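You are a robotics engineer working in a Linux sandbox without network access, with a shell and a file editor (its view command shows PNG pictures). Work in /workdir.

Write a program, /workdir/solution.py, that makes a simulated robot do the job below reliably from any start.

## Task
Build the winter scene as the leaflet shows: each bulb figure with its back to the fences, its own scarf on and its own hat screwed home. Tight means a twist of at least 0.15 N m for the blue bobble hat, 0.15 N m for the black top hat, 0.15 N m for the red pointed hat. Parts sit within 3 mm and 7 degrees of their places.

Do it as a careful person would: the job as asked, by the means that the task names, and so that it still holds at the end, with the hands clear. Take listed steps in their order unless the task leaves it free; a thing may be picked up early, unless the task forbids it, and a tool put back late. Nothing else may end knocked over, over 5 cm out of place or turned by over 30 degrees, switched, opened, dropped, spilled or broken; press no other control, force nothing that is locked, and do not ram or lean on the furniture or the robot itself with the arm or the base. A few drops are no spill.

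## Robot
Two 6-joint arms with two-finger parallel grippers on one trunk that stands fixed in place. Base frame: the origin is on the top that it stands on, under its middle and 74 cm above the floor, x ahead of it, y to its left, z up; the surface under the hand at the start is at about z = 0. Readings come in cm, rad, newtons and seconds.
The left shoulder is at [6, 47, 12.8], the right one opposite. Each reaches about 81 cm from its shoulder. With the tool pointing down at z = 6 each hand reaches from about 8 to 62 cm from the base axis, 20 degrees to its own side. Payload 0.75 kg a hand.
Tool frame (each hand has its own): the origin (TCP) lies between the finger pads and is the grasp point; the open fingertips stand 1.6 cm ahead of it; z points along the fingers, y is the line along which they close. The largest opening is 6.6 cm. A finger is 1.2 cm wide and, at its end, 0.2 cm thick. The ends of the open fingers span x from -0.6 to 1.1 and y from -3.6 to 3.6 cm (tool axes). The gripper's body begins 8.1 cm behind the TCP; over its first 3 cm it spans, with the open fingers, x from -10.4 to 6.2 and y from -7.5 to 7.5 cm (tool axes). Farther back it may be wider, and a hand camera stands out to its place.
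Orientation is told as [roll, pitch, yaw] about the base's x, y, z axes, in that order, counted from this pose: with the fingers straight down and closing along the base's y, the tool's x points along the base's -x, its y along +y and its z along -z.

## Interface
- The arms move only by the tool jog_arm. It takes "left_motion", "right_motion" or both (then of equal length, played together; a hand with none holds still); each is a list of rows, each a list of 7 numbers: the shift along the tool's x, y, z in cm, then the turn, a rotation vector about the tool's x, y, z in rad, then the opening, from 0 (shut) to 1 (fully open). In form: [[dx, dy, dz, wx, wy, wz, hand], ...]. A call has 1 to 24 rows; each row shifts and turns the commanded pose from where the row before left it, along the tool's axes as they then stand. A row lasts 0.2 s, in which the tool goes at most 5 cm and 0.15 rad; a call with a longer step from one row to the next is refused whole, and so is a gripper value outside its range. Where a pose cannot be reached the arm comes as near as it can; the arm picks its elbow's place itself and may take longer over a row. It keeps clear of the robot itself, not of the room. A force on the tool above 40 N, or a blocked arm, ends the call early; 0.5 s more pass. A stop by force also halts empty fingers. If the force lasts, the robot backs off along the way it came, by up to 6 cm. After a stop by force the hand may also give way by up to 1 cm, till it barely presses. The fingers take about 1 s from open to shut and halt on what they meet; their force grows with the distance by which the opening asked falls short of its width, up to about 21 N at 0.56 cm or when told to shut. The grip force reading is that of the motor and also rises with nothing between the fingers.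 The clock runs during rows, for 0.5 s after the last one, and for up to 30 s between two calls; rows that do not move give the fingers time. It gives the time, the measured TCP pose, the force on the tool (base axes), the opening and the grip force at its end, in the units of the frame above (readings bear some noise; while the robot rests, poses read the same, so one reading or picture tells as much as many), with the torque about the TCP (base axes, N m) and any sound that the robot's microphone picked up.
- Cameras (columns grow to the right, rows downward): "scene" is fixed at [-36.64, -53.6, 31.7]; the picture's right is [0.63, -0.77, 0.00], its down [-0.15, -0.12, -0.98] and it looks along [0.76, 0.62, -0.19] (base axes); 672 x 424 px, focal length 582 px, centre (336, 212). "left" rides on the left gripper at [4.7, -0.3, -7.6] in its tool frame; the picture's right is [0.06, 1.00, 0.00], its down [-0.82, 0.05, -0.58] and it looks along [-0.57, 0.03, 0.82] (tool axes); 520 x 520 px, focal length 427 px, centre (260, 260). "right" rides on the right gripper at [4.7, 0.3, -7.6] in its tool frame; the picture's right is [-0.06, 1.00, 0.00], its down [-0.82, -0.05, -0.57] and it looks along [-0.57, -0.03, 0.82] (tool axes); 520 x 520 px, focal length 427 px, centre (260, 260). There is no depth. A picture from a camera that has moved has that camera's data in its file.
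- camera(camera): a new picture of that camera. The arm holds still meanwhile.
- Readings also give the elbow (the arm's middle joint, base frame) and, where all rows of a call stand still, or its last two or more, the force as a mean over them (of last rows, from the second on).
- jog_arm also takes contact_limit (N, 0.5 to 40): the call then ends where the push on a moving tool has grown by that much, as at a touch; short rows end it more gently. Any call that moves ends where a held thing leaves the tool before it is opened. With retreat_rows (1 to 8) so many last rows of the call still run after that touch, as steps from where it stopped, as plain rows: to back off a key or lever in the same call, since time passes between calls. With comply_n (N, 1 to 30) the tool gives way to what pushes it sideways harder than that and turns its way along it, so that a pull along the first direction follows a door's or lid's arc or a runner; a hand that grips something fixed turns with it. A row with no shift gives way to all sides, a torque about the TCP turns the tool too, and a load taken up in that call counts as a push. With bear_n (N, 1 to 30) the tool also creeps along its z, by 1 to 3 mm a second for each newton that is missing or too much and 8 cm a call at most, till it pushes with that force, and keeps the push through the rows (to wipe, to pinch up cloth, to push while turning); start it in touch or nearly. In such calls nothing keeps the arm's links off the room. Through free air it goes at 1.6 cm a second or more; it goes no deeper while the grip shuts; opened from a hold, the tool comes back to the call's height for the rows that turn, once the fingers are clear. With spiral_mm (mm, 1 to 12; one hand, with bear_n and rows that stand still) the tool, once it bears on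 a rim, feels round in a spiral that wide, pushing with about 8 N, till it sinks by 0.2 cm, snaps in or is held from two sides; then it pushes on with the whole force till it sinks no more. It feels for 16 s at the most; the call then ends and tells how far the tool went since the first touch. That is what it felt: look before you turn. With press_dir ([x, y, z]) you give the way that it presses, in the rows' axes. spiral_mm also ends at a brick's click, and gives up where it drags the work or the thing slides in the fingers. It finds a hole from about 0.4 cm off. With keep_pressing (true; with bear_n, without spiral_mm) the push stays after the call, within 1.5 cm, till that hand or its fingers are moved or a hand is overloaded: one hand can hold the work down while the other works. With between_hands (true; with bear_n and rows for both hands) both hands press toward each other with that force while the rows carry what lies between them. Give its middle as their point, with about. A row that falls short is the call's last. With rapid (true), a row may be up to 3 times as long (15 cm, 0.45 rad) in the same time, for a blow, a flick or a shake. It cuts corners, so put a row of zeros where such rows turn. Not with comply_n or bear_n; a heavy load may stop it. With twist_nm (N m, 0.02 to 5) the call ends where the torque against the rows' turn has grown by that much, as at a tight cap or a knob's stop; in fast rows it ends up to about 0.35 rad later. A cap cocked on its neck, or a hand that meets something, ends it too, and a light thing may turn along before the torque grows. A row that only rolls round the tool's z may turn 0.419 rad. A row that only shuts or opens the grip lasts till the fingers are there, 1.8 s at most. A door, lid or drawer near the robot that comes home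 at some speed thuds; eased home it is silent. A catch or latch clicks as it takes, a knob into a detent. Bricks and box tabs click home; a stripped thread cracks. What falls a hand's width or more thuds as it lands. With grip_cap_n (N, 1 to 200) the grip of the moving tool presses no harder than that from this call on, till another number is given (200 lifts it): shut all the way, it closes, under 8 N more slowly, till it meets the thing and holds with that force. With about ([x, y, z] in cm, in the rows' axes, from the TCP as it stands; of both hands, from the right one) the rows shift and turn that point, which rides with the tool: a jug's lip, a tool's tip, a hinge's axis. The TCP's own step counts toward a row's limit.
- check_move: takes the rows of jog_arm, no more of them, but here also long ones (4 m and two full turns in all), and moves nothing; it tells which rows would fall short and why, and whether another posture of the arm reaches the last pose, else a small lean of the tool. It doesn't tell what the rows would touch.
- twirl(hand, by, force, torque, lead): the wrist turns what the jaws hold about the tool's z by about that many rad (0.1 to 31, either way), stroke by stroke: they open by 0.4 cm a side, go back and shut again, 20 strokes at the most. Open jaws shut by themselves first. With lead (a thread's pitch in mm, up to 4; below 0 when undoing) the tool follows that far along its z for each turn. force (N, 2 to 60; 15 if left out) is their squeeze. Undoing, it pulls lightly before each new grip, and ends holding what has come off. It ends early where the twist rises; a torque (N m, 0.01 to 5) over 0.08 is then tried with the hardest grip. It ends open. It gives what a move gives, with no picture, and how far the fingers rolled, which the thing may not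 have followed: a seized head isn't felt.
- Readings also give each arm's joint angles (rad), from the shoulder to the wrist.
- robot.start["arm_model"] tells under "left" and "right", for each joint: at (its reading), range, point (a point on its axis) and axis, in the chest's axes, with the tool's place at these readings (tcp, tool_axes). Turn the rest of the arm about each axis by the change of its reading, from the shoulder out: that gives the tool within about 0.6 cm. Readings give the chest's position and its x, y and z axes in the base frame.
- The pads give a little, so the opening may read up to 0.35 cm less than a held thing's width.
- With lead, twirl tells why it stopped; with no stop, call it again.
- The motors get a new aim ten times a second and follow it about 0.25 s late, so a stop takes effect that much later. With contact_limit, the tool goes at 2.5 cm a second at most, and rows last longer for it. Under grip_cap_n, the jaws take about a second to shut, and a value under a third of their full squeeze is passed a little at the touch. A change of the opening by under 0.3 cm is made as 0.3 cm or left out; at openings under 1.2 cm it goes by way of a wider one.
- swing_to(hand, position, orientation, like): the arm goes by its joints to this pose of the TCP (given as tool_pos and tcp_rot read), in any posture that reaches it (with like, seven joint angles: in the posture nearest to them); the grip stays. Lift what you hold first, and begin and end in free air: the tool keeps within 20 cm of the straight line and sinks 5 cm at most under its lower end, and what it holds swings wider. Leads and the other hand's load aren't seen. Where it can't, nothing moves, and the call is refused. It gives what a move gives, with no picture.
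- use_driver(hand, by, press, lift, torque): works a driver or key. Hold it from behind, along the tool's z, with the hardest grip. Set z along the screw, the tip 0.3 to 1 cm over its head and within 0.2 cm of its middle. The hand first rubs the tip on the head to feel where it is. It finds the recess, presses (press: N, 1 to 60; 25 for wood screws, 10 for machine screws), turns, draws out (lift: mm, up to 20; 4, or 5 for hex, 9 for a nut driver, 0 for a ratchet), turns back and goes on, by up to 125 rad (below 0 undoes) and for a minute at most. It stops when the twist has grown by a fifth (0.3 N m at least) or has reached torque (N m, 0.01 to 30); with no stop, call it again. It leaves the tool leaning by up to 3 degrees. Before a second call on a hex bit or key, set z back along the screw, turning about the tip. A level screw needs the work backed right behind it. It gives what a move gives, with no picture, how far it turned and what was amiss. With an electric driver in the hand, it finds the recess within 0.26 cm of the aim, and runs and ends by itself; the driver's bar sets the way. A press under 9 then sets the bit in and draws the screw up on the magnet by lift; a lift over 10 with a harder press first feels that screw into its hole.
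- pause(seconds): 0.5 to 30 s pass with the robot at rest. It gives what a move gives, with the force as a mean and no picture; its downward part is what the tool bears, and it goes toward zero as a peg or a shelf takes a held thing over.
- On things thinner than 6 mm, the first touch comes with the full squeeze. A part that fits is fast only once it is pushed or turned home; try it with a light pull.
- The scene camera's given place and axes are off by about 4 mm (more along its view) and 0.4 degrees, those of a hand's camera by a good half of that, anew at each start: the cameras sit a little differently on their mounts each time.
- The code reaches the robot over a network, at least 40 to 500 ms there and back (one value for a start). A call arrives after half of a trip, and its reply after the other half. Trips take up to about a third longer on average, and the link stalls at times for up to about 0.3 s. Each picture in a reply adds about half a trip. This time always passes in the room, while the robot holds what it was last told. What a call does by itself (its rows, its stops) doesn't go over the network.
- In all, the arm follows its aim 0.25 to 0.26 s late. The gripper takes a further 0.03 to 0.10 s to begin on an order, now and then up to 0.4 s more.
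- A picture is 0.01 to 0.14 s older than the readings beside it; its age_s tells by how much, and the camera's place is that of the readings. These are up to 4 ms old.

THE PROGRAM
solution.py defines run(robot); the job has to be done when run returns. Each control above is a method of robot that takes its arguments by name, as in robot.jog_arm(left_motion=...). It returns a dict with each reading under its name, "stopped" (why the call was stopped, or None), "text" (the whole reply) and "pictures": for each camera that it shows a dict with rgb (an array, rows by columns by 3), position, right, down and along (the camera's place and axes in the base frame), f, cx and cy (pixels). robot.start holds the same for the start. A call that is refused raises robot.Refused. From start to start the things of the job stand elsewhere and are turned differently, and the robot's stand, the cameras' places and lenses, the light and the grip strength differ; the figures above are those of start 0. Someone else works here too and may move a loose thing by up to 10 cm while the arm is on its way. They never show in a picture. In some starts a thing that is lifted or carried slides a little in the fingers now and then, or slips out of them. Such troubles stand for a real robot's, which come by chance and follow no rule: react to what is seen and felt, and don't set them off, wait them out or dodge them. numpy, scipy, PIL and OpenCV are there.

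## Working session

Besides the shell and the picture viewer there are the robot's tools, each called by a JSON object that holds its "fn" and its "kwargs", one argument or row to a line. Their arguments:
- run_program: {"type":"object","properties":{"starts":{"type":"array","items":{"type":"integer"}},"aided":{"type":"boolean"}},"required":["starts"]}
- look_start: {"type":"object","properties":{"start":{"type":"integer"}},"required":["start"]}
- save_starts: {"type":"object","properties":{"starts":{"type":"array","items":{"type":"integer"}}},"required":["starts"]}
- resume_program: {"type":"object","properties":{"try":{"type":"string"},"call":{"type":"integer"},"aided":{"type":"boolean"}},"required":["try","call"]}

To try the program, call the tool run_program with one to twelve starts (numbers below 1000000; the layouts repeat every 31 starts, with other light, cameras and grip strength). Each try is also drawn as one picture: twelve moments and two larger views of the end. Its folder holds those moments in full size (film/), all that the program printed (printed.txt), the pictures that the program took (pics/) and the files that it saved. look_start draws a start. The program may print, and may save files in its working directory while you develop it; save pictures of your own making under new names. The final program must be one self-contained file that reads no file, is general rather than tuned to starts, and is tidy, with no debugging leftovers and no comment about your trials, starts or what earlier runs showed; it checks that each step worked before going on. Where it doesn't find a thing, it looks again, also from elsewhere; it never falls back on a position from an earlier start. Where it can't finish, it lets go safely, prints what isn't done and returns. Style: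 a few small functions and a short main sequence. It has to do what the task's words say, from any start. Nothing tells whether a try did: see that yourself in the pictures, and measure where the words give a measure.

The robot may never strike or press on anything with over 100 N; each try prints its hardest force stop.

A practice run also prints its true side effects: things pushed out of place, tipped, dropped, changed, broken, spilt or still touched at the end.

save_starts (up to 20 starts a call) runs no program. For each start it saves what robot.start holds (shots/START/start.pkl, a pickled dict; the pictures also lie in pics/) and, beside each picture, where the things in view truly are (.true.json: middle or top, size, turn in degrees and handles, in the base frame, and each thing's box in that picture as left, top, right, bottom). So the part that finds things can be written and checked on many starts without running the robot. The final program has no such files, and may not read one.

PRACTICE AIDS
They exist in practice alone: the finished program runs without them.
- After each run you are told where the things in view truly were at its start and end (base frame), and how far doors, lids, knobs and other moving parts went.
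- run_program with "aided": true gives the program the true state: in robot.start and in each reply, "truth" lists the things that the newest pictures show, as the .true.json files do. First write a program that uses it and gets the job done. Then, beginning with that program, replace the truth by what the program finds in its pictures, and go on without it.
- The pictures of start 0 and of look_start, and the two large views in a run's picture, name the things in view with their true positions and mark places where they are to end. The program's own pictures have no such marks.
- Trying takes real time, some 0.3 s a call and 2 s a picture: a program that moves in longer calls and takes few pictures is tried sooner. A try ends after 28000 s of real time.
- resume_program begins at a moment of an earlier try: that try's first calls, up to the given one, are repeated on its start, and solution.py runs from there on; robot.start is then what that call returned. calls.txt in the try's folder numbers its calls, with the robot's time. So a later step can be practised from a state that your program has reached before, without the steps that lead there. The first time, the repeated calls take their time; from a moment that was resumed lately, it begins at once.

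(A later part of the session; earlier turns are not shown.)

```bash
wrapf('calibrate',lambda r,m,*a:ST.update(miss=r[1].max()) or (r[1].max()>10 and P('calmiss',r[1].round(0))))
wrapf('calibrate_arms',a_cal,nest=True);wrapf('survey',a_survey,nest=True)
wrapf('find',lambda r,m,th,V,*a:(alltruth(),P('find',th.name,vs(V),fs(r),truth(th,r.pose))))
wrapf('find_near',lambda r,m,th,V,o:(alltruth(),P('near',th.name if ST['tag']=='review' else '',vs(V),fs(r),truth(th,r.pose),('| '+rel(th.nearest_place(r.pose),r.pose)) if th.base.placed and length(th.places()[0][:3,3]-r.pose[:3,3])<2 else '')))
wrapf('last_look',lambda r,m,sc,a,th:P('last',ST['n'],fs(r),(carry(r.pose,th.shape.middle)-m).round(2),truth(th,r.pose)),lambda sc,a,th:th.middle)
def b_adv(sc,th):ST['cur']=th;P('==',th.name,th.tries,'cpu%.0f real%.0f'%(time.process_time(),time.time()-ST['t0']))
wrapf('advance',before=b_adv,nest=True)
wrapf('plan_moves',lambda M,m,sc,th:P('plan',*['%s p%.0f @%s %s'%(x.arm.side,180-lean(x.grip)/DEG,carry(inv(x.grip),PAD*UP).round(1),'in' if x.last else x.end[:3,3].round()) for x in M]))
wrapf('grasp',lambda r,m,sc,a,th,s,g,*x:P('grasp',a.side,a.width,step_between(r,g)[3:].round(2)))
def a_ease(r,m,a,T,*x):
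    if not r or length(step_between(a.tool,T)[3:])>.45:P('ease',r,step_between(a.tool,T)[3:].round(2))
wrapf('ease_to',a_ease)
def a_load(r,m,a,V,*x):
    th=a.load;s='';b=th.base;ts=[t for t in ST.get('now') or [] if key_of(th) in t['name']];tb=ST['truth'].get(next((k for k in ST['truth'] if key_of(b) in k),None))
    if ts and tb and b.pose is not None:
        m=carry(r.pose,th.shape.middle);t=min(ts,key=lambda t:length(carry(ST['G'],t['centre'])-m));B=pose(rot_z(tb[0]['yaw']*DEG),tb[0]['centre'])@shift(*-b.shape.middle)
        s='Tmm%s tilt %.0f/%d'%((10*(carry(inv(b.pose),m)-carry(inv(B),t['centre']))).round(1),lean(r.pose)/DEG,t['tilt'])
        if len(th.turns)>1:s+=' yaw%.0f'%wrap((heading(r.pose)-heading(b.pose))/DEG-t['yaw']+tb[0]['yaw'],180)
    P('load',vs(V),'s%.2f n%d'%(r.support,r.count),rel(a.tool@a.grip,r.pose),s)
wrapf('fit_load',a_load)
def _fo(shape,*a,_f=fit_outline,**k):
    r=_f(shape,*a,**k)
    if ST.get('first'):ST['first']=0;ST['base']=r
    return r
fit_outline=_fo
def b_lined(sc,b,*a):ST['first']=1;return b.pose
wrapf('lined_up',lambda r,m,sc,b,*a:P('base','s%.2f n%d'%(ST['base'].support,ST['base'].count),rel(m,b.pose)),b_lined)
wrapf('sight_plaque',lambda r,m,v,*a:ST['tag']!='calibrate_arms' and (r is None or r.support<.8 or r.count<50) and P('plaque',v.n,r and fs(r)))
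wrapf('follow_plaque',lambda r,m,sc:sc.plaque.pose is not m and P('plaque moved',rel(m,sc.plaque.pose),truth(sc.plaque,sc.plaque.pose)),lambda sc:sc.plaque.pose)
wrapf('better_plaque_pose',lambda r,m,sc,f:P('slack %.3f'%plaque_slack(sc,sc.plaque.pose),r is not None and ('-> %.3f'%plaque_slack(sc,r),rel(sc.plaque.pose,r))))
wrapf('line_up',lambda r,m,a,g,w:P('lineup %.0fs'%(a.link.reply['time_s']-m),rel(g,a.tool@a.grip)),lambda a,g,w:a.link.reply['time_s'])
wrapf('enter',lambda r,m,a,p,k:not r and P('BLOCKED',rel(p,a.tool@a.grip)))
wrapf('press_home',lambda r,m,a,p:P('home' if r else 'NOT HOME',rel(p,a.tool@a.grip),a.read('force'),a.width))
wrapf('turn_hat',lambda r,m,a,h,*x:P('turned %.1f'%r,a.side,ST.get('strokes')),lambda *a:ST.update(strokes=[]))
def _jog(s,steps,_j=Arm.jog,**k):
    b=s.tool;r=_j(s,steps,**k)
    if 'twist_nm' in k:ST['strokes'].append('%.1f%s w%.1f'%(step_between(b,s.tool)[2],'' if r else '!',s.width))
    return r
Arm.jog=_jog
wrapf('review',nest=True,before=lambda sc:P('review'));wrapf('put_away',before=lambda sc,a:P('put_away'));wrapf('hand_over',before=lambda *a:P('hand_over'));wrapf('set_down',before=lambda *a:P('set_down'))
wrapf('look_at',lambda r,m,sc,p,*a:not r and P('NO VIEW',np.atleast_2d(p).mean(0)))
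def verdict(sc):
    T=ST['truth'];pl=T.get('pale blue plaque')
    if not pl:return
    B=inv(pose(rot_z(pl[0]['yaw']*DEG),[*pl[0]['centre'][:2],0]));out=[]
    for th in sc.things:
        S=shift(*th.spot) if th.snug else shift(*th.base.spot)@shift(*th.spot)@shift(z=-th.thread);goal=carry(S,th.shape.middle)
        ts=[t for k,L in T.items() if key_of(th) in k for t in L]
        if not ts:out.append(th.name+' ?');continue
        t=min(ts,key=lambda t:length(carry(B,t['centre'])-goal));e=carry(B,t['centre'])-goal;y=wrap(t['yaw']-pl[0]['yaw'],360 if th.shape.marks else 180)*(len(th.turns)>1)
        P('final',th.name,e.round(2),'tilt',t['tilt'],'yaw',y)
        if length(e)>.3 or t['tilt']>6 or abs(y)>6:out.append('%s %.2f t%d y%d'%(th.name,length(e),t['tilt'],y))
    P('VERDICT',out or 'OK','cpu%.0f real%.0f'%(time.process_time(),time.time()-ST['t0']))
_run=run
def _init(s,robot,_i=Scene.__init__):_i(s,robot);ST['sc']=s
Scene.__init__=_init
def run(robot):
    sys.stdout=open('out.txt','w',buffering=1);np.set_printoptions(precision=2,suppress=True,linewidth=170,floatmode='maxprec')
    pickle.dump(dict(robot.start),open('start.pkl','wb'))
    try:_run(robot)
    except Exception:print(traceback.format_exc())
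    verdict(ST['sc'])
E
./build.sh src/z_main.py exp/log.py; python3 -m pyflakes solution.py 2>/dev/null | head; python3 -c "
import json,glob
print({t['name'] for g in glob.glob('shots/0/pics/*.true.json') for t in (lambda j:j if isinstance(j,list) else j.get('things',j))(json.load(open(g)))})"
```

```text
2229 solution.py
{'snowman bulb', 'elf bulb', 'pale blue plaque', 'figure board', 'purple scarf ring', 'penguin bulb', 'red pointed hat', 'yellow scarf ring', 'wooden fir tree', 'blue bobble hat', 'red scarf ring', 'black top hat', 'craft stick fence', 'hat board'}
```

```bash
cd /workdir; (for i in $(seq 1 400); do echo "$(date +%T) $(free -m | awk '/Mem/{print $3}') $(ps -eo rss,pcpu,cmd | grep -i python | grep -v grep | awk '{printf "%d/%s ",$1/1024,$2}')"; sleep 15; done > /tmp/mem.txt 2>&1 &)
```

```text
(no output)
```

{"fn": "run_program", "kwargs": {
  "starts": [1,5,7],
  "aided": true
}}

```text
start 1: the program ran to its end; ended at 3180 s after 1414 calls; force stops 2, the hardest at 62 N; side effects: none; picture: runs/033_start1/film.png
truly, at the start (base frame, cm): pale blue plaque middle [24.3, 2.2, 0.9], turned 169.0 degrees; penguin bulb middle [45.2, 33.8, 6.6], turned -91.0 degrees; yellow scarf ring middle [31.5, -35.9, 2.0], turned 90.0 degrees; snowman bulb middle [45.1, 26.3, 6.6], turned -1.0 degrees; red scarf ring middle [31.6, -20.3, 2.0], turned 90.0 degrees; elf bulb middle [50.8, 44.2, 6.6], turned 68.0 degrees; purple scarf ring middle [31.6, -28.1, 2.0], turned 90.0 degrees; wooden fir tree middle [38.2, 34.9, 5.7], turned -143.0 degrees; craft stick fence middle [29.4, 40.1, 4.0], turned -91.0 degrees; wooden fir tree middle [36.0, 26.0, 5.7], turned 89.0 degrees; craft stick fence middle [29.1, 28.1, 4.0], turned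 -91.0 degrees; blue bobble hat middle [45.9, -27.9, 3.1], turned 4.0 degrees; black top hat middle [46.5, -36.0, 2.5], turned 86.0 degrees; red pointed hat middle [46.5, -14.9, 1.7], turned -51.0 degrees; hat board middle [37.6, -28.1, 0.8], turned -90.0 degrees; figure board middle [38.2, 33.9, 1.2], turned -91.0 degrees
truly, at the end (base frame, cm): pale blue plaque middle [27.9, 3.0, 0.9], turned 166.0 degrees; penguin bulb middle [37.3, 3.5, 6.5], turned 165.0 degrees; yellow scarf ring middle [37.3, 3.6, 7.4], turned 77.0 degrees; snowman bulb middle [29.4, 5.5, 6.6], turned 166.0 degrees; red scarf ring middle [29.7, 5.3, 7.6], turned 105.0 degrees; elf bulb middle [27.2, 48.9, 2.7], turned -104.0 degrees; purple scarf ring middle [24.0, 50.6, 2.3], turned -50.0 degrees; wooden fir tree middle [38.1, 34.9, 5.7], turned -143.0 degrees; craft stick fence middle [29.4, 40.1, 4.0], turned -91.0 degrees; wooden fir tree middle [36.0, 26.0, 5.7], turned 89.0 degrees; craft stick fence middle [29.1, 28.1, 4.0], turned -91.0 degrees; blue bobble hat middle [37.3, 3.5, 12.4], turned -83.0 degrees; black top hat middle [30.2, 5.2, 11.8], turned 24.0 degrees; red pointed hat middle [21.4, 51.9, 1.7], turned -109.0 degrees; yellow t-shirt middle [43.2, -51.9, 3.1], its own corners (two of the hem, then the upper outer ends) [[44.3, -55.1, 0.9], [45.0, -52.5, 0.1], [51.8, -46.1, 0.1], [33.2, -54.6, 0.2]], the middle of its top edge [41.5, -47.5, 0.2], 21% lying open; figure board middle [38.2, 33.9, 1.2], turned -91.0 degrees

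start 5: the program ran to its end; ended at 2916 s after 1338 calls; force stops 0; side effects: none; picture: runs/033_start5/film.png
truly, at the start (base frame, cm): pale blue plaque middle [31.0, 2.9, 0.9], turned -172.0 degrees; penguin bulb middle [44.0, 32.5, 6.6], turned -90.0 degrees; yellow scarf ring middle [31.0, -35.3, 2.0], turned 90.0 degrees; snowman bulb middle [48.3, 24.4, 6.6], turned -165.0 degrees; red scarf ring middle [31.0, -19.7, 2.0], turned 90.0 degrees; elf bulb middle [44.0, 40.0, 6.6], turned -90.0 degrees; purple scarf ring middle [31.0, -27.5, 2.0], turned 90.0 degrees; wooden fir tree middle [35.0, 40.5, 5.7], turned 90.0 degrees; craft stick fence middle [28.0, 38.5, 4.0], turned -90.0 degrees; wooden fir tree middle [40.2, 22.0, 5.7], turned -105.0 degrees; craft stick fence middle [28.0, 26.5, 4.0], turned -90.0 degrees; blue bobble hat middle [50.5, -16.4, 2.8], turned -88.0 degrees; black top hat middle [49.8, -31.4, 2.5], turned -116.0 degrees; red pointed hat middle [41.1, -21.1, 2.2], turned 112.0 degrees; figure board middle [37.0, 32.5, 1.2], turned -90.0 degrees; hat board middle [37.0, -27.5, 0.8], turned -90.0 degrees
truly, at the end (base frame, cm): pale blue plaque middle [31.0, 2.8, 0.9], turned -172.0 degrees; penguin bulb middle [29.3, 18.3, 2.7], turned -122.0 degrees; elf bulb middle [20.6, 5.2, 6.7], turned -171.0 degrees; purple scarf ring middle [20.4, 5.4, 7.7], turned 11.0 degrees; wooden fir tree middle [35.6, 43.8, 5.7], turned 86.0 degrees; craft stick fence middle [28.6, 41.8, 4.0], turned -93.0 degrees; wooden fir tree middle [39.9, 15.9, 1.8], turned 133.0 degrees; craft stick fence middle [28.0, 29.9, 4.0], turned -93.0 degrees; black top hat middle [30.7, 5.6, 11.8], turned 115.0 degrees; red pointed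 hat middle [19.2, 6.3, 13.2], turned 178.0 degrees; yellow t-shirt middle [43.2, -51.9, 3.1], its own corners (two of the hem, then the upper outer ends) [[44.3, -55.1, 0.9], [45.0, -52.5, 0.1], [51.8, -46.1, 0.1], [33.2, -54.6, 0.2]], the middle of its top edge [41.5, -47.5, 0.2], 21% lying open; figure board middle [37.3, 35.4, 1.2], turned -93.0 degrees; red tea towel middle [39.2, 58.5, 1.7], its own corners [[39.8, 49.3, 0.8], [22.1, 55.2, 0.9], [58.8, 59.6, 0.1], [38.8, 49.5, 0.1]], 37% lying open; hat board middle [37.0, -27.5, 0.8], turned -90.0 degrees

start 7: the program ran to its end; ended at 4498 s after 1993 calls; force stops 2, the hardest at 52 N; side effects: none; picture: runs/033_start7/film.png
truly, at the start (base frame, cm): pale blue plaque middle [37.6, 7.6, 0.9], turned -94.0 degrees; penguin bulb middle [44.0, 38.3, 6.6], turned -86.0 degrees; snowman bulb middle [44.6, 30.8, 6.6], turned 4.0 degrees; red scarf ring middle [31.0, -14.7, 2.0], turned 90.0 degrees; elf bulb middle [43.5, 45.8, 6.6], turned -86.0 degrees; purple scarf ring middle [31.0, -22.5, 2.0], turned 90.0 degrees; wooden fir tree middle [34.5, 45.6, 5.7], turned 94.0 degrees; craft stick fence middle [27.6, 43.0, 4.0], turned -86.0 degrees; wooden fir tree middle [37.3, 30.9, 5.7], turned 71.0 degrees; craft stick fence middle [28.6, 31.1, 4.0], turned -86.0 degrees; blue bobble hat middle [51.1, -22.5, 2.9], turned 78.0 degrees; black top hat middle [47.2, -31.1, 2.5], turned 137.0 degrees; red pointed hat middle [44.1, -14.6, 2.2], turned -24.0 degrees; hat board middle [37.0, -22.5, 0.8], turned -90.0 degrees; figure board middle [37.1, 37.7, 1.2], turned -86.0 degrees; winter scene leaflet middle [63.0, 7.5, 13.3], turned -90.0 degrees
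truly, at the end (base frame, cm): pale blue plaque middle [37.5, 7.7, 0.9], turned -94.0 degrees; penguin bulb middle [30.5, 24.5, 4.0], turned 159.0 degrees; yellow scarf ring middle [32.5, 27.1, 3.7], turned -17.0 degrees; snowman bulb middle [26.2, 4.5, 2.8], turned -179.0 degrees; red scarf ring middle [26.0, 8.3, 2.4], turned -170.0 degrees; elf bulb middle [19.1, 7.1, 2.9], turned -7.0 degrees; purple scarf ring middle [18.8, 3.0, 2.8], turned -5.0 degrees; wooden fir tree middle [34.8, 45.9, 5.7], turned 94.0 degrees; craft stick fence middle [27.5, 43.0, 4.0], turned -86.0 degrees; wooden fir tree middle [33.1, 34.1, 3.5], turned 131.0 degrees; craft stick fence middle [28.4, 31.0, 4.0], turned -86.0 degrees; blue bobble hat middle [32.9, 29.8, 2.8], turned -38.0 degrees; black top hat middle [25.9, 9.8, 2.1], turned 176.0 degrees; red pointed hat middle [18.8, 0.5, 2.3], turned -3.0 degrees; yellow t-shirt middle [43.2, -46.9, 3.1], its own corners (two of the hem, then the upper outer ends) [[44.3, -50.1, 0.9], [45.0, -47.5, 0.1], [51.8, -41.1, 0.1], [33.2, -49.6, 0.2]], the middle of its top edge [41.5, -42.5, 0.2], 21% lying open; figure board middle [37.1, 37.7, 1.2], turned -86.0 degrees
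```

```bash
cd /workdir; awk 'NR%8==1' /tmp/mem.txt | head -20; cut -c1-200 runs/033_start1/out.txt | head -190
```

```text
02:19:13 287 14/0.6 
02:21:14 1505 14/0.6 15/0.7 4/0.0 3/0.0 536/26.4 15/0.7 4/0.0 15/0.7 3/0.0 361/19.1 4/0.0 3/0.0 441/18.3 
02:23:14 1936 14/0.6 15/0.5 4/0.0 3/0.0 554/34.3 15/0.5 4/0.0 15/0.4 3/0.0 639/36.4 4/0.0 3/0.0 555/35.7 
02:25:15 1935 14/0.6 15/0.6 4/0.0 3/0.0 554/28.1 15/0.6 4/0.0 15/0.5 3/0.0 639/28.7 4/0.0 3/0.0 555/28.2 
02:27:15 1943 14/0.6 15/0.6 4/0.0 3/0.0 554/25.7 15/0.6 4/0.0 15/0.6 3/0.0 639/25.3 4/0.0 3/0.0 555/26.3 
02:29:16 1949 14/0.6 15/0.6 4/0.0 3/0.0 555/22.4 15/0.6 4/0.0 15/0.6 3/0.0 639/22.8 4/0.0 3/0.0 555/23.2 
02:31:16 1945 14/0.6 15/0.6 4/0.0 3/0.0 555/20.3 15/0.6 4/0.0 15/0.6 3/0.0 639/20.7 4/0.0 3/0.0 555/20.7 
02:33:17 1946 14/0.6 15/0.6 4/0.0 3/0.0 555/19.4 15/0.6 4/0.0 15/0.6 3/0.0 639/18.9 4/0.0 3/0.0 555/19.7 
02:35:17 1956 14/0.6 16/0.6 4/0.0 3/0.0 555/19.4 15/0.6 4/0.0 16/0.6 3/0.0 639/18.7 4/0.0 3/0.0 555/19.7 
02:37:18 1966 14/0.6 16/0.7 4/0.0 3/0.0 555/20.0 15/0.6 4/0.0 16/0.6 3/0.0 639/18.7 4/0.0 3/0.0 555/20.1 
02:39:18 1957 14/0.6 16/0.7 4/0.0 3/0.0 555/19.8 15/0.7 4/0.0 16/0.6 3/0.0 639/18.6 4/0.0 3/0.0 555/20.0 
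02:41:18 1952 14/0.6 16/0.7 4/0.0 3/0.0 555/19.8 15/0.7 4/0.0 16/0.6 3/0.0 639/18.6 4/0.0 3/0.0 555/20.0 
02:43:19 873 14/0.6 15/0.7 16/0.6 4/0.0 3/0.0 555/20.0 
02:45:19 864 14/0.6 16/0.6 4/0.0 3/0.0 555/19.8 
02:47:19 861 14/0.6 16/0.6 4/0.0 3/0.0 555/19.7 
02:49:19 858 14/0.6 16/0.6 4/0.0 3/0.0 555/19.9 
02:51:19 873 14/0.6 16/0.6 4/0.0 3/0.0 555/19.8 
02:53:20 869 14/0.6 16/0.6 4/0.0 3/0.0 555/19.6 
   56    calmiss [ 2.  2.  3.  1.  2.  2.  2.  2. 23.]
  150   cal 24 miss 2.7 [24.52  2.33] 168.7 G [0.21 0.24]
  249   find yellow scarf 46 m1.24(l0.62 s0.62 n332) Terr[ 0.21  0.02 -0.18] tilt 0/0
  249   find red scarf 46 m1.28(l0.70 s0.58 n242) Terr[ 0.12  0.03 -0.19] tilt 0/0
  249   find purple scarf 46 m1.21(l0.58 s0.63 n278) Terr[ 0.1  -0.02 -0.13] tilt 0/0
  249   find bobble hat 46 m1.26(l0.57 s0.69 n357) Terr[0.07 0.17 0.12] tilt 0/0
  249   find pointed hat 46 m1.42(l0.66 s0.76 n397) Terr[ 0.08  0.1  -0.04] tilt 97/97
  249   find left tree 46 m1.32(l0.62 s0.70 n469) Terr[-0.22  0.11  0.11] tilt 0/0
  249   find right tree 46 m1.14(l0.49 s0.64 n307) Terr[-0.08  0.06  0.  ] tilt 0/0
  249   find elf 46 m1.21(l0.46 s0.75 n664) face Terr[-0.28  0.19 -0.17] tilt 0/0 yaw-89
  249   find snowman 46 m1.22(l0.41 s0.81 n552) face Terr[-0.2   0.1  -0.14] tilt 0/0 yaw-3
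  249   find penguin 46 m0.92(l0.26 s0.66 n444) face Terr[-0.17  0.1  -0.15] tilt 0/0 yaw2
  249   find top hat 46 m1.27(l0.43 s0.84 n310) Terr[ 0.23  0.1  -0.02] tilt 0/0
  249   find left fence 46 m0.83(l0.25 s0.58 n622) Terr[-0.25  0.08  0.19] tilt 0/0 yaw-0
  249   find right fence 46 m0.79(l0.24 s0.55 n670) Terr[-0.09  0.35  0.14] tilt 6/0 yaw1
  249  slack -0.003 ('-> 0.087', 'd[-3.5 -1.5  0. ] t0.0 y0.0')
  290  grasp left 2.7 [0.   0.   0.02]
  302  !!MOVED pale blue plaque [24.3, 2.2, 0.9] 169.0 0 -> [27.9, 2.8, 0.9] 168.0 0
  302  slack 0.083 False
  302  == penguin 1 cpu74 real195
  316   near  [47, 48] m0.86(l0.28 s0.58 n170) face Terr[-0.16  0.16 -0.15] tilt 0/0 yaw1 
  316   find penguin [47, 48] m0.85(l0.27 s0.57 n169) face Terr[-0.16  0.16 -0.16] tilt 0/0 yaw1
  316   plan left p0 @[ 0.   0.  10.2] in
  324   last 49 m0.35(l0.11 s0.57 n64) [ 0.01 -0.03 -0.04] Terr[-0.14  0.13 -0.2 ] tilt 0/0 yaw1
  330   grasp left 2.48 [0.   0.04 0.03]
  347   ease True [-0.23 -0.23 -0.6 ]
  358   base s0.91 n220 d[-0.13 -0.04 -0.02] t0.0 y-0.7
  358   load [51, 52, 53] s0.66 n273 d[-0.01  0.06  0.18] t1.0 y-6.1 Tmm[-0.8 -0.5 -0.3] tilt 1/1 yaw1
  371   lineup 13s d[ 0.04 -0.01  0.11] t0.1 y-0.2
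  378   home d[-0.03  0.05  0.02] t0.6 y-0.3 [ 5.5 -7.7  8.1] 2.44
  381  == penguin 2 cpu82 real232
  388   near  [54, 55] m0.93(l0.21 s0.72 n217) face Terr[ 0.03  0.08 -0.16] tilt 0/0 yaw3 | d[ 0.03 -0.08 -0.08] t0.0 y1.8
  388   find penguin [54, 55] m0.95(l0.22 s0.73 n222) face Terr[ 0.02  0.09 -0.16] tilt 0/0 yaw2
  388  == snowman 1 cpu83 real236
  403   near  [56, 57] m1.22(l0.33 s0.89 n280) face Terr[-0.18  0.09 -0.1 ] tilt 0/0 yaw0 
  403   plan left p0 @[ 0.   0.  10.2] in
  413   last 58 m0.76(l0.38 s0.71 n79) [-0.    0.01 -0.04] Terr[-0.18  0.09 -0.14] tilt 0/0 yaw0
  418   grasp left 2.46 [-0.   -0.27  0.03]
  451   base s0.91 n161 d[-0.01  0.02  0.01] t0.0 y-0.1
  451   load [60, 61, 62] s0.74 n292 d[-0.01 -0.03  0.15] t0.3 y-0.0 Tmm[0.2 0.6 0.1] tilt 0/0 yaw0
  466   lineup 14s d[0.03 0.02 0.01] t0.6 y0.2
  470   BLOCKED d[0.03 0.06 1.13] t1.0 y0.3
  482   base s0.97 n207 d[ 0.   -0.04 -0.  ] t0.0 y0.1
  482   load [63, 64, 65] s0.74 n296 d[ 0.    0.   -0.07] t0.1 y-5.2 Tmm[0.5 0.5 0.1] tilt 1/1 yaw1
  508   lineup 26s d[-0.01 -0.04 -0.05] t0.3 y-0.4
  512   BLOCKED d[ 0.03 -0.03  1.05] t0.2 y-0.4
  515   ease True [-0.13  0.25 -0.49]
  524   base s0.93 n178 d[0.03 0.01 0.  ] t0.0 y0.0
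  524   load [66, 67, 68] s0.80 n327 d[-0.06  0.19 -0.01] t1.1 y-1.4 Tmm[0.  0.7 0.6] tilt 0/0 yaw1
  540   lineup 16s d[-0.    0.01 -0.  ] t0.6 y-0.2
  546   home d[-0.12  0.19  0.  ] t1.0 y-0.2 [ 1.  -2.8 11.3] 2.42
  550  == snowman 2 cpu93 real308
  558   near  [69, 70] m1.10(l0.31 s0.79 n232) face Terr[ 0.07  0.04 -0.17] tilt 0/0 yaw-1 | d[-0.06  0.04 -0.09] t0.0 y-3.1
  558  == elf 1 cpu94 real313
  567   near  [71, 72] m1.21(l0.38 s0.83 n298) Terr[-0.28  0.2  -0.1 ] tilt 0/0 yaw-90 
  567   plan left p0 @[ 0.   0.  10.2] in
  574   last 73 m0.49(l0.27 s0.54 n61) [ 0.02  0.01 -0.11] Terr[-0.26  0.21 -0.21] tilt 0/0 yaw-90
  579   grasp left 2.5 [-0.05 -0.01 -0.07]
  604   base s0.96 n174 d[0.02 0.   0.01] t0.0 y-0.0
  604   load [75, 76, 77] s0.77 n295 d[-0.03 -0.05 -0.19] t0.4 y1.3 Tmm[ 0.5  1.2 -0.1] tilt 1/1 yaw-88
  617   lineup 13s d[-0.03  0.02  0.  ] t1.1 y-0.1
  624   home d[-0.12  0.12  0.05] t1.6 y-0.1 [ 0.3 -1.4 10.3] 2.41
  627  == elf 2 cpu99 real344
  636   near  [78, 79] m1.17(l0.36 s0.81 n245) face Terr[ 0.06 -0.04 -0.16] tilt 0/0 yaw2 | d[-0.06 -0.01 -0.1 ] t0.0 y89.9
  636   plan left p10 @[-0.   0.  10.2] in
  642   last 80 m0.59(l0.24 s0.70 n75) [ 0.01  0.06 -0.33] Terr[ 0.06  0.01 -0.49] tilt 0/0 yaw2
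  647   grasp left 2.51 [-0.18  0.05 -0.04]
  682   base s0.99 n271 d[-0.02  0.02 -0.01] t0.0 y-0.1
  682   load [82, 83, 84] s0.73 n279 d[0.09 0.06 0.5 ] t0.6 y-2.1 Tmm[-0.3  1.8  0.4] tilt 0/0 yaw-0
  700   lineup 18s d[-0.04 -0.01  0.02] t0.1 y0.5
  706   home d[-0.1   0.07  0.05] t0.3 y0.7 [ 0.2 -1.4 10. ] 2.51
  710  == elf 3 cpu103 real383
  722   near  [85, 86] m1.06(l0.39 s0.68 n202) face Terr[ 0.09 -0.04 -0.11] tilt 0/0 yaw-2 | d[-0.07 -0.02 -0.04] t0.0 y-1.2
  722  == yellow scarf 1 cpu104 real388
  734   near  [87, 88] m1.12(l0.43 s0.70 n148) Terr[ 0.24  0.05 -0.18] tilt 0/0 
  734   plan right p20 @[0.  0.  1.1] in
  745   last 89 m0.55(l0.41 s0.48 n46) [-0.03 -0.07  0.14] Terr[ 0.21 -0.02 -0.04] tilt 0/0
  750   grasp right 5.6 [-0.08  0.    0.03]
  776   base s0.51 n122 d[ 0.08 -0.09 -0.02] t0.2 y0.0
  776   load [91, 92, 93] s0.44 n108 d[-0.22  0.    0.19] t2.7 y-0.0 Tmm[-0.2 -2.4  2.1] tilt 3/1
  784   home d[-0.1  -0.01  0.25] t0.8 y-0.3 [ 7.3 12.3  3.4] 5.59
  787  == yellow scarf 2 cpu109 real417
  798   near  [94, 95] m0.66(l0.10 s0.76 n110) Terr[ 0.03  0.14 -0.05] tilt 0/2 | d[-0.06 -0.05 -0.02] t0.2 y2.2
  807   near  [94, 95, 96] m0.95(l0.17 s0.78 n170) Terr[ 0.02  0.14 -0.06] tilt 0/2 | d[-0.05 -0.06 -0.02] t0.2 y-3.2
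  807  == red scarf 1 cpu111 real426
  820   near  [97, 98] m1.01(l0.50 s0.61 n126) Terr[ 0.12  0.05 -0.13] tilt 0/0 
  820   plan right p10 @[0.  0.  1.1] in
  831   last 99 m0.58(l0.40 s0.49 n54) [-0.04  0.04  0.26] Terr[0.08 0.08 0.13] tilt 0/0
  837   grasp right 5.62 [ 0.04  0.   -0.05]
  852   ease True [ 0.04 -0.   -0.77]
  865   base s0.71 n180 d[-0.03 -0.03 -0.03] t0.3 y0.0
  865   load [101, 102, 103] s0.51 n111 d[ 0.49 -0.09 -0.09] t2.0 y-0.0 Tmm[ 1.4 -0.8  0.7] tilt 2/1
  867   ease True [-0.12 -0.02  0.55]
  873   home d[-0.2  -0.17  0.13] t0.6 y-0.6 [ 7.4 14.7  2.6] 5.41
  877  == red scarf 2 cpu117 real456
  887   near  [104, 105] m0.70(l0.26 s0.64 n103) Terr[-0.02  0.04 -0.  ] tilt 0/1 | d[-0.05 -0.03  0.03] t0.2 y-2.8
  890   near  [104, 105, 106] m1.02(l0.29 s0.73 n158) Terr[-0.04  0.02 -0.01] tilt 0/1 | d[-0.03 -0.06  0.02] t0.2 y-2.2
  890  == purple scarf 1 cpu119 real462
  902   near  [107, 108] m1.15(l0.40 s0.75 n159) Terr[ 0.11  0.01 -0.14] tilt 0/0 
  902   plan right p20 @[0.  0.  1.1] in
  913   last 109 m0.67(l0.42 s0.62 n60) [-0.01  0.01  0.21] Terr[0.1  0.03 0.07] tilt 0/0
  918   grasp right 5.58 [-0.04  0.    0.01]
  933   ease True [ 0.41 -0.11 -0.71]
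  949   base s0.69 n157 d[-0.    0.03 -0.01] t0.1 y0.0
  949   load [111, 112, 113] s0.47 n102 d[ 0.11 -0.26 -0.09] t1.6 y-0.0 Tmm[1.9 2.  0.2] tilt 1/0
  951   ease True [-0.2  -0.06  0.63]
  957   home d[-0.05 -0.07  0.05] t0.5 y-0.1 [ 5.2 14.7  1.9] 5.56
  960  == purple scarf 2 cpu125 real493
  977   near  [114, 115] m0.80(l0.15 s0.78 n126) Terr[ 0.07  0.01 -0.02] tilt 0/1 | d[ 0.01  0.09 -0.  ] t0.1 y1.8
  977  == bobble hat 1 cpu127 real501
  992   near  [116, 117] m1.20(l0.46 s0.73 n174) Terr[0.11 0.02 0.01] tilt 0/0 
  992   plan right p20 @[0.  0.  1.6] in
 1000   last 118 m0.79(l0.25 s0.83 n98) [0.03 0.13 0.37] Terr[0.14 0.16 0.38] tilt 1/0
 1006   grasp right 3.43 [-0.05  0.    0.03]
 1022   ease True [ 0.11  0.12 -0.65]
 1031   base s0.54 n92 d[0.04 0.02 0.01] t0.1 y0.0
 1031   load [120, 121, 122] s0.59 n163 d[-0.04  0.03 -0.23] t0.8 y0.0 Tmm[-0.2 -0.9  1.8] tilt 0/1
 1040   lineup 9s d[-0.02 -0.05  0.21] t0.6 y0.5
 1045   home d[-0.04 -0.07  0.15] t0.6 y0.2 [ 8.1 13.8  4.1] 3.37
 1049  == bobble hat 2 cpu132 real536
 1059   near  [123, 124] m1.03(l0.50 s0.57 n139) Terr[0.04 0.08 0.06] tilt 0/0 | d[-0.02  0.06  0.13] t0.3 y3.5
 1068   last 125 m0.71(l0.31 s0.69 n88) [ 0.03 -0.03  0.29] Terr[0.02 0.03 0.22] tilt 1/0
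 1073   grasp left 3.37 [-0.07 -0.   -0.06]
 1116   ease True [-0.08  0.17  0.55]
 1154   turned 13.2 left ['1.9 w3.4', '1.9 w3.4', '1.9 w3.3', '1.9 w3.4', '1.9 w3.4', '1.9 w3.3', '1.5! w3.4', '0.2! w3.3']
 1157  == bobble hat 3 cpu133 real584
 1169   near  [126, 127] m1.10(l0.51 s0.59 n149) Terr[-0.03  0.12  0.04] tilt 0/0 | d[ 0.15 -0.01 -0.58] t0.3 y0.1
 1169  == top hat 1 cpu134 real588
 1179   near  [128, 129] m0.97(l0.42 s0.65 n125) Terr[0.21 0.14 0.04] tilt 0/0 
 1179   plan right p10 @[0.  0.  1.6] in
 1186   last 130 m0.47(l0.34 s0.46 n45) [0.03 0.01 0.22] Terr[0.23 0.15 0.26] tilt 1/0
 1192   grasp right 3.45 [-0.    0.    0.06]
 1210   ease True [ 0.04 -0.01 -0.7 ]
 1220   base s0.89 n82 d[0.04 0.08 0.02] t0.3 y0.0
 1220   load [132, 133, 134] s0.62 n106 d[-0.04 -0.02 -0.24] t1.2 y0.0 Tmm[-0.5 -0.4  0.4] tilt 1/1
 1228   lineup 8s d[-0.06  0.01  0.12] t0.1 y-0.3
 1233   home d[-0.02 -0.06 -0.  ] t0.1 y-0.8 [ 6.5 15.4  3.2] 3.45
 1237  == top hat 2 cpu139 real619
 1247   near  [135, 136] m1.01(l0.39 s0.72 n128) Terr[0.09 0.09 0.02] tilt 0/0 | d[-0.04  0.11  0.04] t0.0 y0.0
 1256   last 137 m0.46(l0.29 s0.52 n49) [0.02 0.   0.29] Terr[0.02 0.02 0.27] tilt 0/0
 1262   grasp left 3.35 [-0.06  0.01  0.06]
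 1346   turned 13.0 left ['1.9 w3.3', '1.9 w3.5', '1.9 w3.3', '1.9 w3.5', '1.9 w3.3', '1.9 w3.4', '1.4! w3.4', '0.2! w3.3']
 1349  == top hat 3 cpu140 real670
 1358   near  [138, 139] m0.87(l0.31 s0.67 n126) Terr[0.04 0.01 0.05] tilt 0/0 | d[-0.17  0.1  -0.63] t0.0 y3.2
 1358  == pointed hat 1 cpu141 real674
 1368   near  [140, 141] m1.20(l0.50 s0.69 n200) Terr[0.05 0.08 0.01] tilt 97/97 
 1368   plan right p70 @[0.  0.  1.6] in
 1381   last 142 m0.61(l0.33 s0.61 n70) [-0.09  0.04  0.05] Terr[-0.04  0.12  0.06] tilt 97/97
 1386   grasp right 3.33 [-0.07  0.    0.03]
 1412   base s0.69 n93 d[-0.02 -0.16  0.  ] t0.1 y-0.0
 1412   load [144, 145, 146] s0.68 n210 d[ 0.06 -0.01  0.04] t0.3 y0.0 Tmm[ 0.3 -0.7  0.8] tilt 1/1
 1419   lineup 7s d[-0.02  0.05  0.02] t0.4 y0.5
 1424   home d[ 0.08 -0.04 -0.04] t0.2 y0.2 [1.3 1.3 5.2] 3.33
 1427  == pointed hat 2 cpu146 real706
 1435   near  [147, 148] m1.19(l0.50 s0.69 n178) Terr[ 0.04 -0.07 -0.04] tilt 0/0 | d[ 0.1  -0.08  0.  ] t0.2 y-2.8
 1446   last 149 m0.74(l0.27 s0.74 n95) [-0.04  0.11  0.39] Terr[-0.04 -0.07  0.34] tilt 0/0
 1452   grasp left 3.48 [ 0.   -0.   -0.05]
 1547   !! jog_arm ['left_motion'] stopped in row 15 (left hand): the held thing left the tool; the commanded pose is now the measured one []
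Trying again: the fingers have lost the pointed hat.
 1563  == pointed hat 3 cpu148 real763
 1568   !!MOVED elf bulb [19.8, 7.8, 6.5] 167.0 0 -> [20.8, 7.4, 6.6] 167.0 12
 1568   !!MOVED purple scarf ring [19.8, 7.8, 7.4] 136.0 1 -> [21.0, 7.2, 7.6] 135.0 15
 1571   near  [150, 151] m0.68(l0.35 s0.48 n103) Terr[-0.15  0.36  0.12] tilt 9/12 | d[-1.08 -1.57 -0.5 ] t8.6 y-0.7
 1581   near  [150, 151, 152] m1.18(l0.48 s0.70 n232) Terr[-0.04  0.02 -0.03] tilt 12/12 | d[-0.95 -1.54 -0.61] t12.4 y-2.8
 1581   plan left p10 @[0.  0.  1.6] in
 1590   last 153 m0.61(l0.21 s0.71 n85) [ 0.03 -0.05  0.39] Terr[-0.01 -0.03  0.35] tilt 12/12
 1596   grasp left 3.35 [0.08 0.   0.02]
 1604   !!MOVED elf bulb [20.8, 7.4, 6.6] 167.0 12 -> [20.8, 7.3, 9.6] 166.0 12
 1604   !!MOVED purple scarf ring [21.0, 7.2, 7.6] 135.0 15 -> [21.0, 7.1, 10.6] 135.0 14
 1617   !!MOVED elf bulb [20.8, 7.3, 9.6] 166.0 12 -> [19.8, 7.8, 8.7] -177.0 0
 1617   !!MOVED purple scarf ring [21.0, 7.1, 10.6] 135.0 14 -> [19.8, 7.7, 9.7] 152.0 4
Trying again: the elf is no longer where it was.
 1623  put_away
 1623  set_down
 1628  !! jog_arm ['left_motion'] stopped in row 21 (left hand): the force on the tool passed its limit at 44 N (the readings are from after the stop); the commanded pose is now the measured one []
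 1638  == pointed hat 4 cpu154 real800
 1642   !!MOVED snowman bulb [28.5, 5.7, 6.5] 165.0 0 -> [29.4, 5.5, 6.6] 166.0 10
 1642   !!MOVED red scarf ring [28.5, 5.7, 7.4] 105.0 0 -> [29.7, 5.3, 7.6] 105.0 16
 1642   !!MOVED elf bulb [19.7, 7.8, 8.6] -177.0 0 -> [35.1, 44.8, 25.6] 163.0 43
 1642   !!MOVED purple scarf ring [19.7, 7.7, 9.6] 152.0 5 -> [34.4, 44.7, 26.3] 129.0 44
 1642   !!MOVED black top hat [28.5, 5.7, 11.8] 23.0 0 -> [30.2, 5.2, 11.8] 24.0 10
 1648   near  [158, 159] m-0.15(l-0.18 s0.13 n29) Terr[-10.82 -36.64 -14.27] tilt 16/43 
 1652   near  [158, 159, 160] m-0.20(l-0.21 s0.09 n29) Terr[-10.93 -36.35 -14.93] tilt 9/43 | d[-0.23  0.52  1.65] t8.7 y-0.6
 1699   find pointed hat [161, 162, 163, 164, 165, 166, 167, 168] m0.10(l0.03 s0.33 n32) Terr[  2.81 -34.64 -27.24] tilt 107/43
 1774   NO VIEW [26. 46.  3.]
 1774   NO VIEW [26. 46.  3.]
 1774   NO VIEW [48. 46.  3.]
 1774   NO VIEW [48. 46.  3.]
 1786   find pointed hat 16 m0.61(l0.10 s0.52 n148) Terr[ 10.65   3.48 -28.69] tilt 106/43
 1786   NO VIEW [41.22 49.7   1.78]
```

```bash
cd /workdir; for s in 5 7; do echo "## $s"; grep -n -E "!!|Trying|turned|BLOCK|NOT HOME|NO VIEW|calmiss|plaque|Stopped|Trace" runs/033_start$s/out.txt | cut -c1-210 | head -32; done
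```

```text
## 5
35:  370   BLOCKED d[-0.05  0.12  1.05] t0.5 y-0.0
103: 1002   turned 13.0 left ['1.9 w3.3', '1.9 w3.3', '1.9 w3.3', '1.9 w3.4', '1.9 w3.3', '1.9 w3.4', '1.4! w3.3', '0.2! w3.4']
105: 1007   !!MOVED penguin bulb [39.5, 7.0, 6.5] -169.0 0 -> [39.3, 5.3, 7.6] -179.0 0
106: 1007   !!MOVED yellow scarf ring [39.5, 7.0, 7.4] 79.0 1 -> [39.4, 5.3, 8.5] 72.0 1
111: 1036   !!MOVED penguin bulb [39.3, 5.3, 7.6] -179.0 0 -> [39.2, 5.2, 10.7] 178.0 1
112: 1036   !!MOVED yellow scarf ring [39.4, 5.3, 8.5] 72.0 1 -> [39.2, 5.2, 11.7] 69.0 1
113: 1056   !!MOVED penguin bulb [39.2, 5.2, 10.7] 178.0 1 -> [39.6, 7.2, 9.1] -54.0 1
114: 1056   !!MOVED yellow scarf ring [39.2, 5.2, 11.7] 69.0 1 -> [39.6, 7.2, 10.1] -163.0 1
115:Trying again: the penguin is no longer where it was.
118: 1076  !!MOVED penguin bulb [39.6, 7.2, 9.0] -55.0 1 -> [31.9, 17.6, 3.7] -156.0 71
119: 1076  !!MOVED yellow scarf ring [39.6, 7.2, 10.0] -163.0 1 -> [32.3, 16.4, 3.8] 179.0 87
120: 1076  !!MOVED wooden fir tree [35.0, 40.5, 5.7] 90.0 0 -> [35.4, 42.9, 5.7] 88.0 5
121: 1076  !!MOVED craft stick fence [28.0, 38.5, 4.0] -90.0 0 -> [28.4, 40.7, 4.0] -92.0 0
122: 1076  !!MOVED wooden fir tree [40.2, 22.0, 5.7] -105.0 0 -> [39.9, 15.9, 1.8] 133.0 101
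123: 1076  !!MOVED craft stick fence [28.0, 26.5, 4.0] -90.0 0 -> [28.1, 28.7, 4.0] -92.0 0
124: 1076  !!MOVED figure board [37.0, 32.5, 1.2] -90.0 0 -> [37.2, 34.5, 1.2] -92.0 0
127: 1107  NOT HOME d[ 0.05 -0.23  0.45] t0.7 y0.7 [-9.4  6.2 39. ] 3.38
129: 1124   !!MOVED penguin bulb [31.9, 17.6, 3.6] -156.0 72 -> [31.5, 19.7, 2.7] -172.0 99
130: 1124   !!MOVED yellow scarf ring [32.2, 16.4, 3.6] -179.0 87 -> [31.9, 17.3, 2.8] -168.0 90
131: 1124   !!MOVED wooden fir tree [35.5, 43.0, 5.7] 88.0 5 -> [35.6, 43.8, 5.7] 86.0 5
132: 1124   !!MOVED craft stick fence [28.4, 40.9, 4.0] -92.0 0 -> [28.6, 41.8, 4.0] -93.0 0
133: 1124   !!MOVED craft stick fence [28.1, 28.9, 4.0] -92.0 0 -> [28.0, 29.9, 4.0] -93.0 0
134: 1124   !!MOVED blue bobble hat [33.3, 12.2, 5.5] 21.0 71 -> [32.8, 14.0, 1.8] 9.0 99
141: 1169   !!MOVED figure board [37.2, 34.6, 1.2] -92.0 0 -> [37.3, 35.4, 1.2] -93.0 0
151: 1300   turned 12.7 left ['1.9 w3.4', '1.9 w3.5', '1.9 w3.3', '1.9 w3.4', '1.9 w3.3', '1.9 w3.4', '1.2! w3.3', '0.1! w3.5']
168: 1481   turned 12.6 left ['1.9 w3.4', '1.9 w3.4', '1.9 w3.3', '1.9 w3.3', '1.9 w3.4', '1.9 w3.3', '1.2! w3.4', '0.1! w3.4']
178: 1545   !!MOVED penguin bulb [31.5, 19.7, 2.7] -172.0 99 -> [28.8, 19.2, 5.1] -127.0 100
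179: 1545   !!MOVED yellow scarf ring [31.9, 17.3, 2.8] -168.0 90 -> [31.3, 17.6, 3.8] -92.0 100
183: 1565   !!MOVED penguin bulb [28.8, 19.2, 5.0] -127.0 100 -> [28.4, 18.5, 2.7] -125.0 99
184: 1565   !!MOVED yellow scarf ring [31.2, 17.6, 3.7] -92.0 100 -> [31.2, 17.5, 2.8] -97.0 98
190: 1589   !!MOVED penguin bulb [28.4, 18.5, 2.7] -125.0 99 -> [28.4, 18.4, 5.5] -125.0 99
191: 1589   !!MOVED yellow scarf ring [31.2, 17.5, 2.8] -97.0 98 -> [31.1, 17.1, 4.3] -91.0 99
## 7
36:  402   BLOCKED d[0.5  0.01 1.05] t0.9 y-0.3
120: 1132   turned 12.9 left ['1.9 w3.3', '1.9 w3.3', '1.9 w3.4', '1.9 w3.4', '1.9 w3.4', '1.9 w3.3', '1.3! w3.4', '0.1! w3.4']
137: 1321   !! jog_arm ['left_motion'] stopped in row 4 (left hand): the held thing left the tool; the commanded pose is now the measured one []
138: 1323   turned 13.1 left ['1.9 w3.4', '1.9 w3.4', '1.9 w3.4', '1.9 w3.3', '1.9 w3.4', '1.9 w3.4', '1.4! w3.5', '0.2! w0.0']
140: 1328   !!MOVED snowman bulb [34.8, 7.8, 6.5] -94.0 0 -> [35.8, 7.5, 6.7] -94.0 12
141: 1328   !!MOVED red scarf ring [34.8, 7.8, 7.4] 75.0 3 -> [36.0, 7.5, 7.6] 71.0 14
146: 1352   !!MOVED snowman bulb [35.8, 7.5, 6.7] -94.0 12 -> [35.8, 7.2, 9.6] -93.0 10
147: 1352   !!MOVED red scarf ring [36.0, 7.5, 7.6] 71.0 14 -> [36.0, 7.2, 10.6] 72.0 12
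148: 1365   !!MOVED snowman bulb [35.8, 7.2, 9.6] -93.0 10 -> [34.6, 7.6, 8.9] -163.0 1
149: 1365   !!MOVED red scarf ring [36.0, 7.2, 10.6] 72.0 12 -> [34.7, 7.5, 9.9] 1.0 4
150:Trying again: the snowman is no longer where it was.
153: 1375  !! jog_arm ['left_motion'] stopped in row 17 (left hand): the force on the tool passed its limit at 46 N (the readings are from after the stop); the commanded pose is now the measured one []
155: 1389   !!MOVED penguin bulb [35.4, 16.7, 6.5] -94.0 0 -> [36.6, 17.6, 6.8] -92.0 16
156: 1389   !!MOVED snowman bulb [34.7, 7.6, 8.9] -163.0 1 -> [33.8, 44.5, 24.0] -68.0 21
157: 1389   !!MOVED red scarf ring [34.7, 7.5, 9.9] 1.0 4 -> [33.4, 44.6, 24.9] 97.0 20
158: 1389   !!MOVED blue bobble hat [35.4, 16.7, 12.4] 154.0 0 -> [37.9, 18.4, 12.4] 154.0 16
159: 1389   !!MOVED black top hat [34.6, 7.5, 14.2] -134.0 1 -> [31.9, 44.8, 29.0] -38.0 21
164: 1413   NO VIEW [37.69  9.09  2.03]
165: 1413   NO VIEW [37.69  9.09  2.03]
166: 1413   NO VIEW [37.69  9.09  2.03]
167: 1413   NO VIEW [37.69  9.09  2.03]
168: 1413   NO VIEW [37.69  9.09  2.03]
169:Trying again: the plaque is not seen.
172: 1420  !! jog_arm ['left_motion'] stopped in row 4 (left hand): the force on the tool passed its limit at 52 N (the readings are from after the stop); the commanded pose is now the measured one []
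175: 1426  NO VIEW [19.06 -5.15  3.67]
176: 1426  NO VIEW [19.06 -5.15  3.67]
177: 1426  !!MOVED snowman bulb [33.7, 44.5, 24.0] -67.0 20 -> [25.2, 10.9, 5.8] 144.0 1
178: 1426  !!MOVED red scarf ring [33.4, 44.7, 24.9] 97.0 20 -> [25.2, 10.8, 6.8] -52.0 2
179: 1426  !!MOVED black top hat [31.9, 44.8, 29.0] -38.0 20 -> [25.1, 11.0, 11.1] 173.0 1
181: 1426  NO VIEW [19.06 -5.15  3.67]
182: 1426  NO VIEW [19.06 -5.15  3.67]
186: 1455   !!MOVED snowman bulb [25.2, 10.9, 5.8] 144.0 1 -> [33.6, 45.1, 24.4] -67.0 20
```

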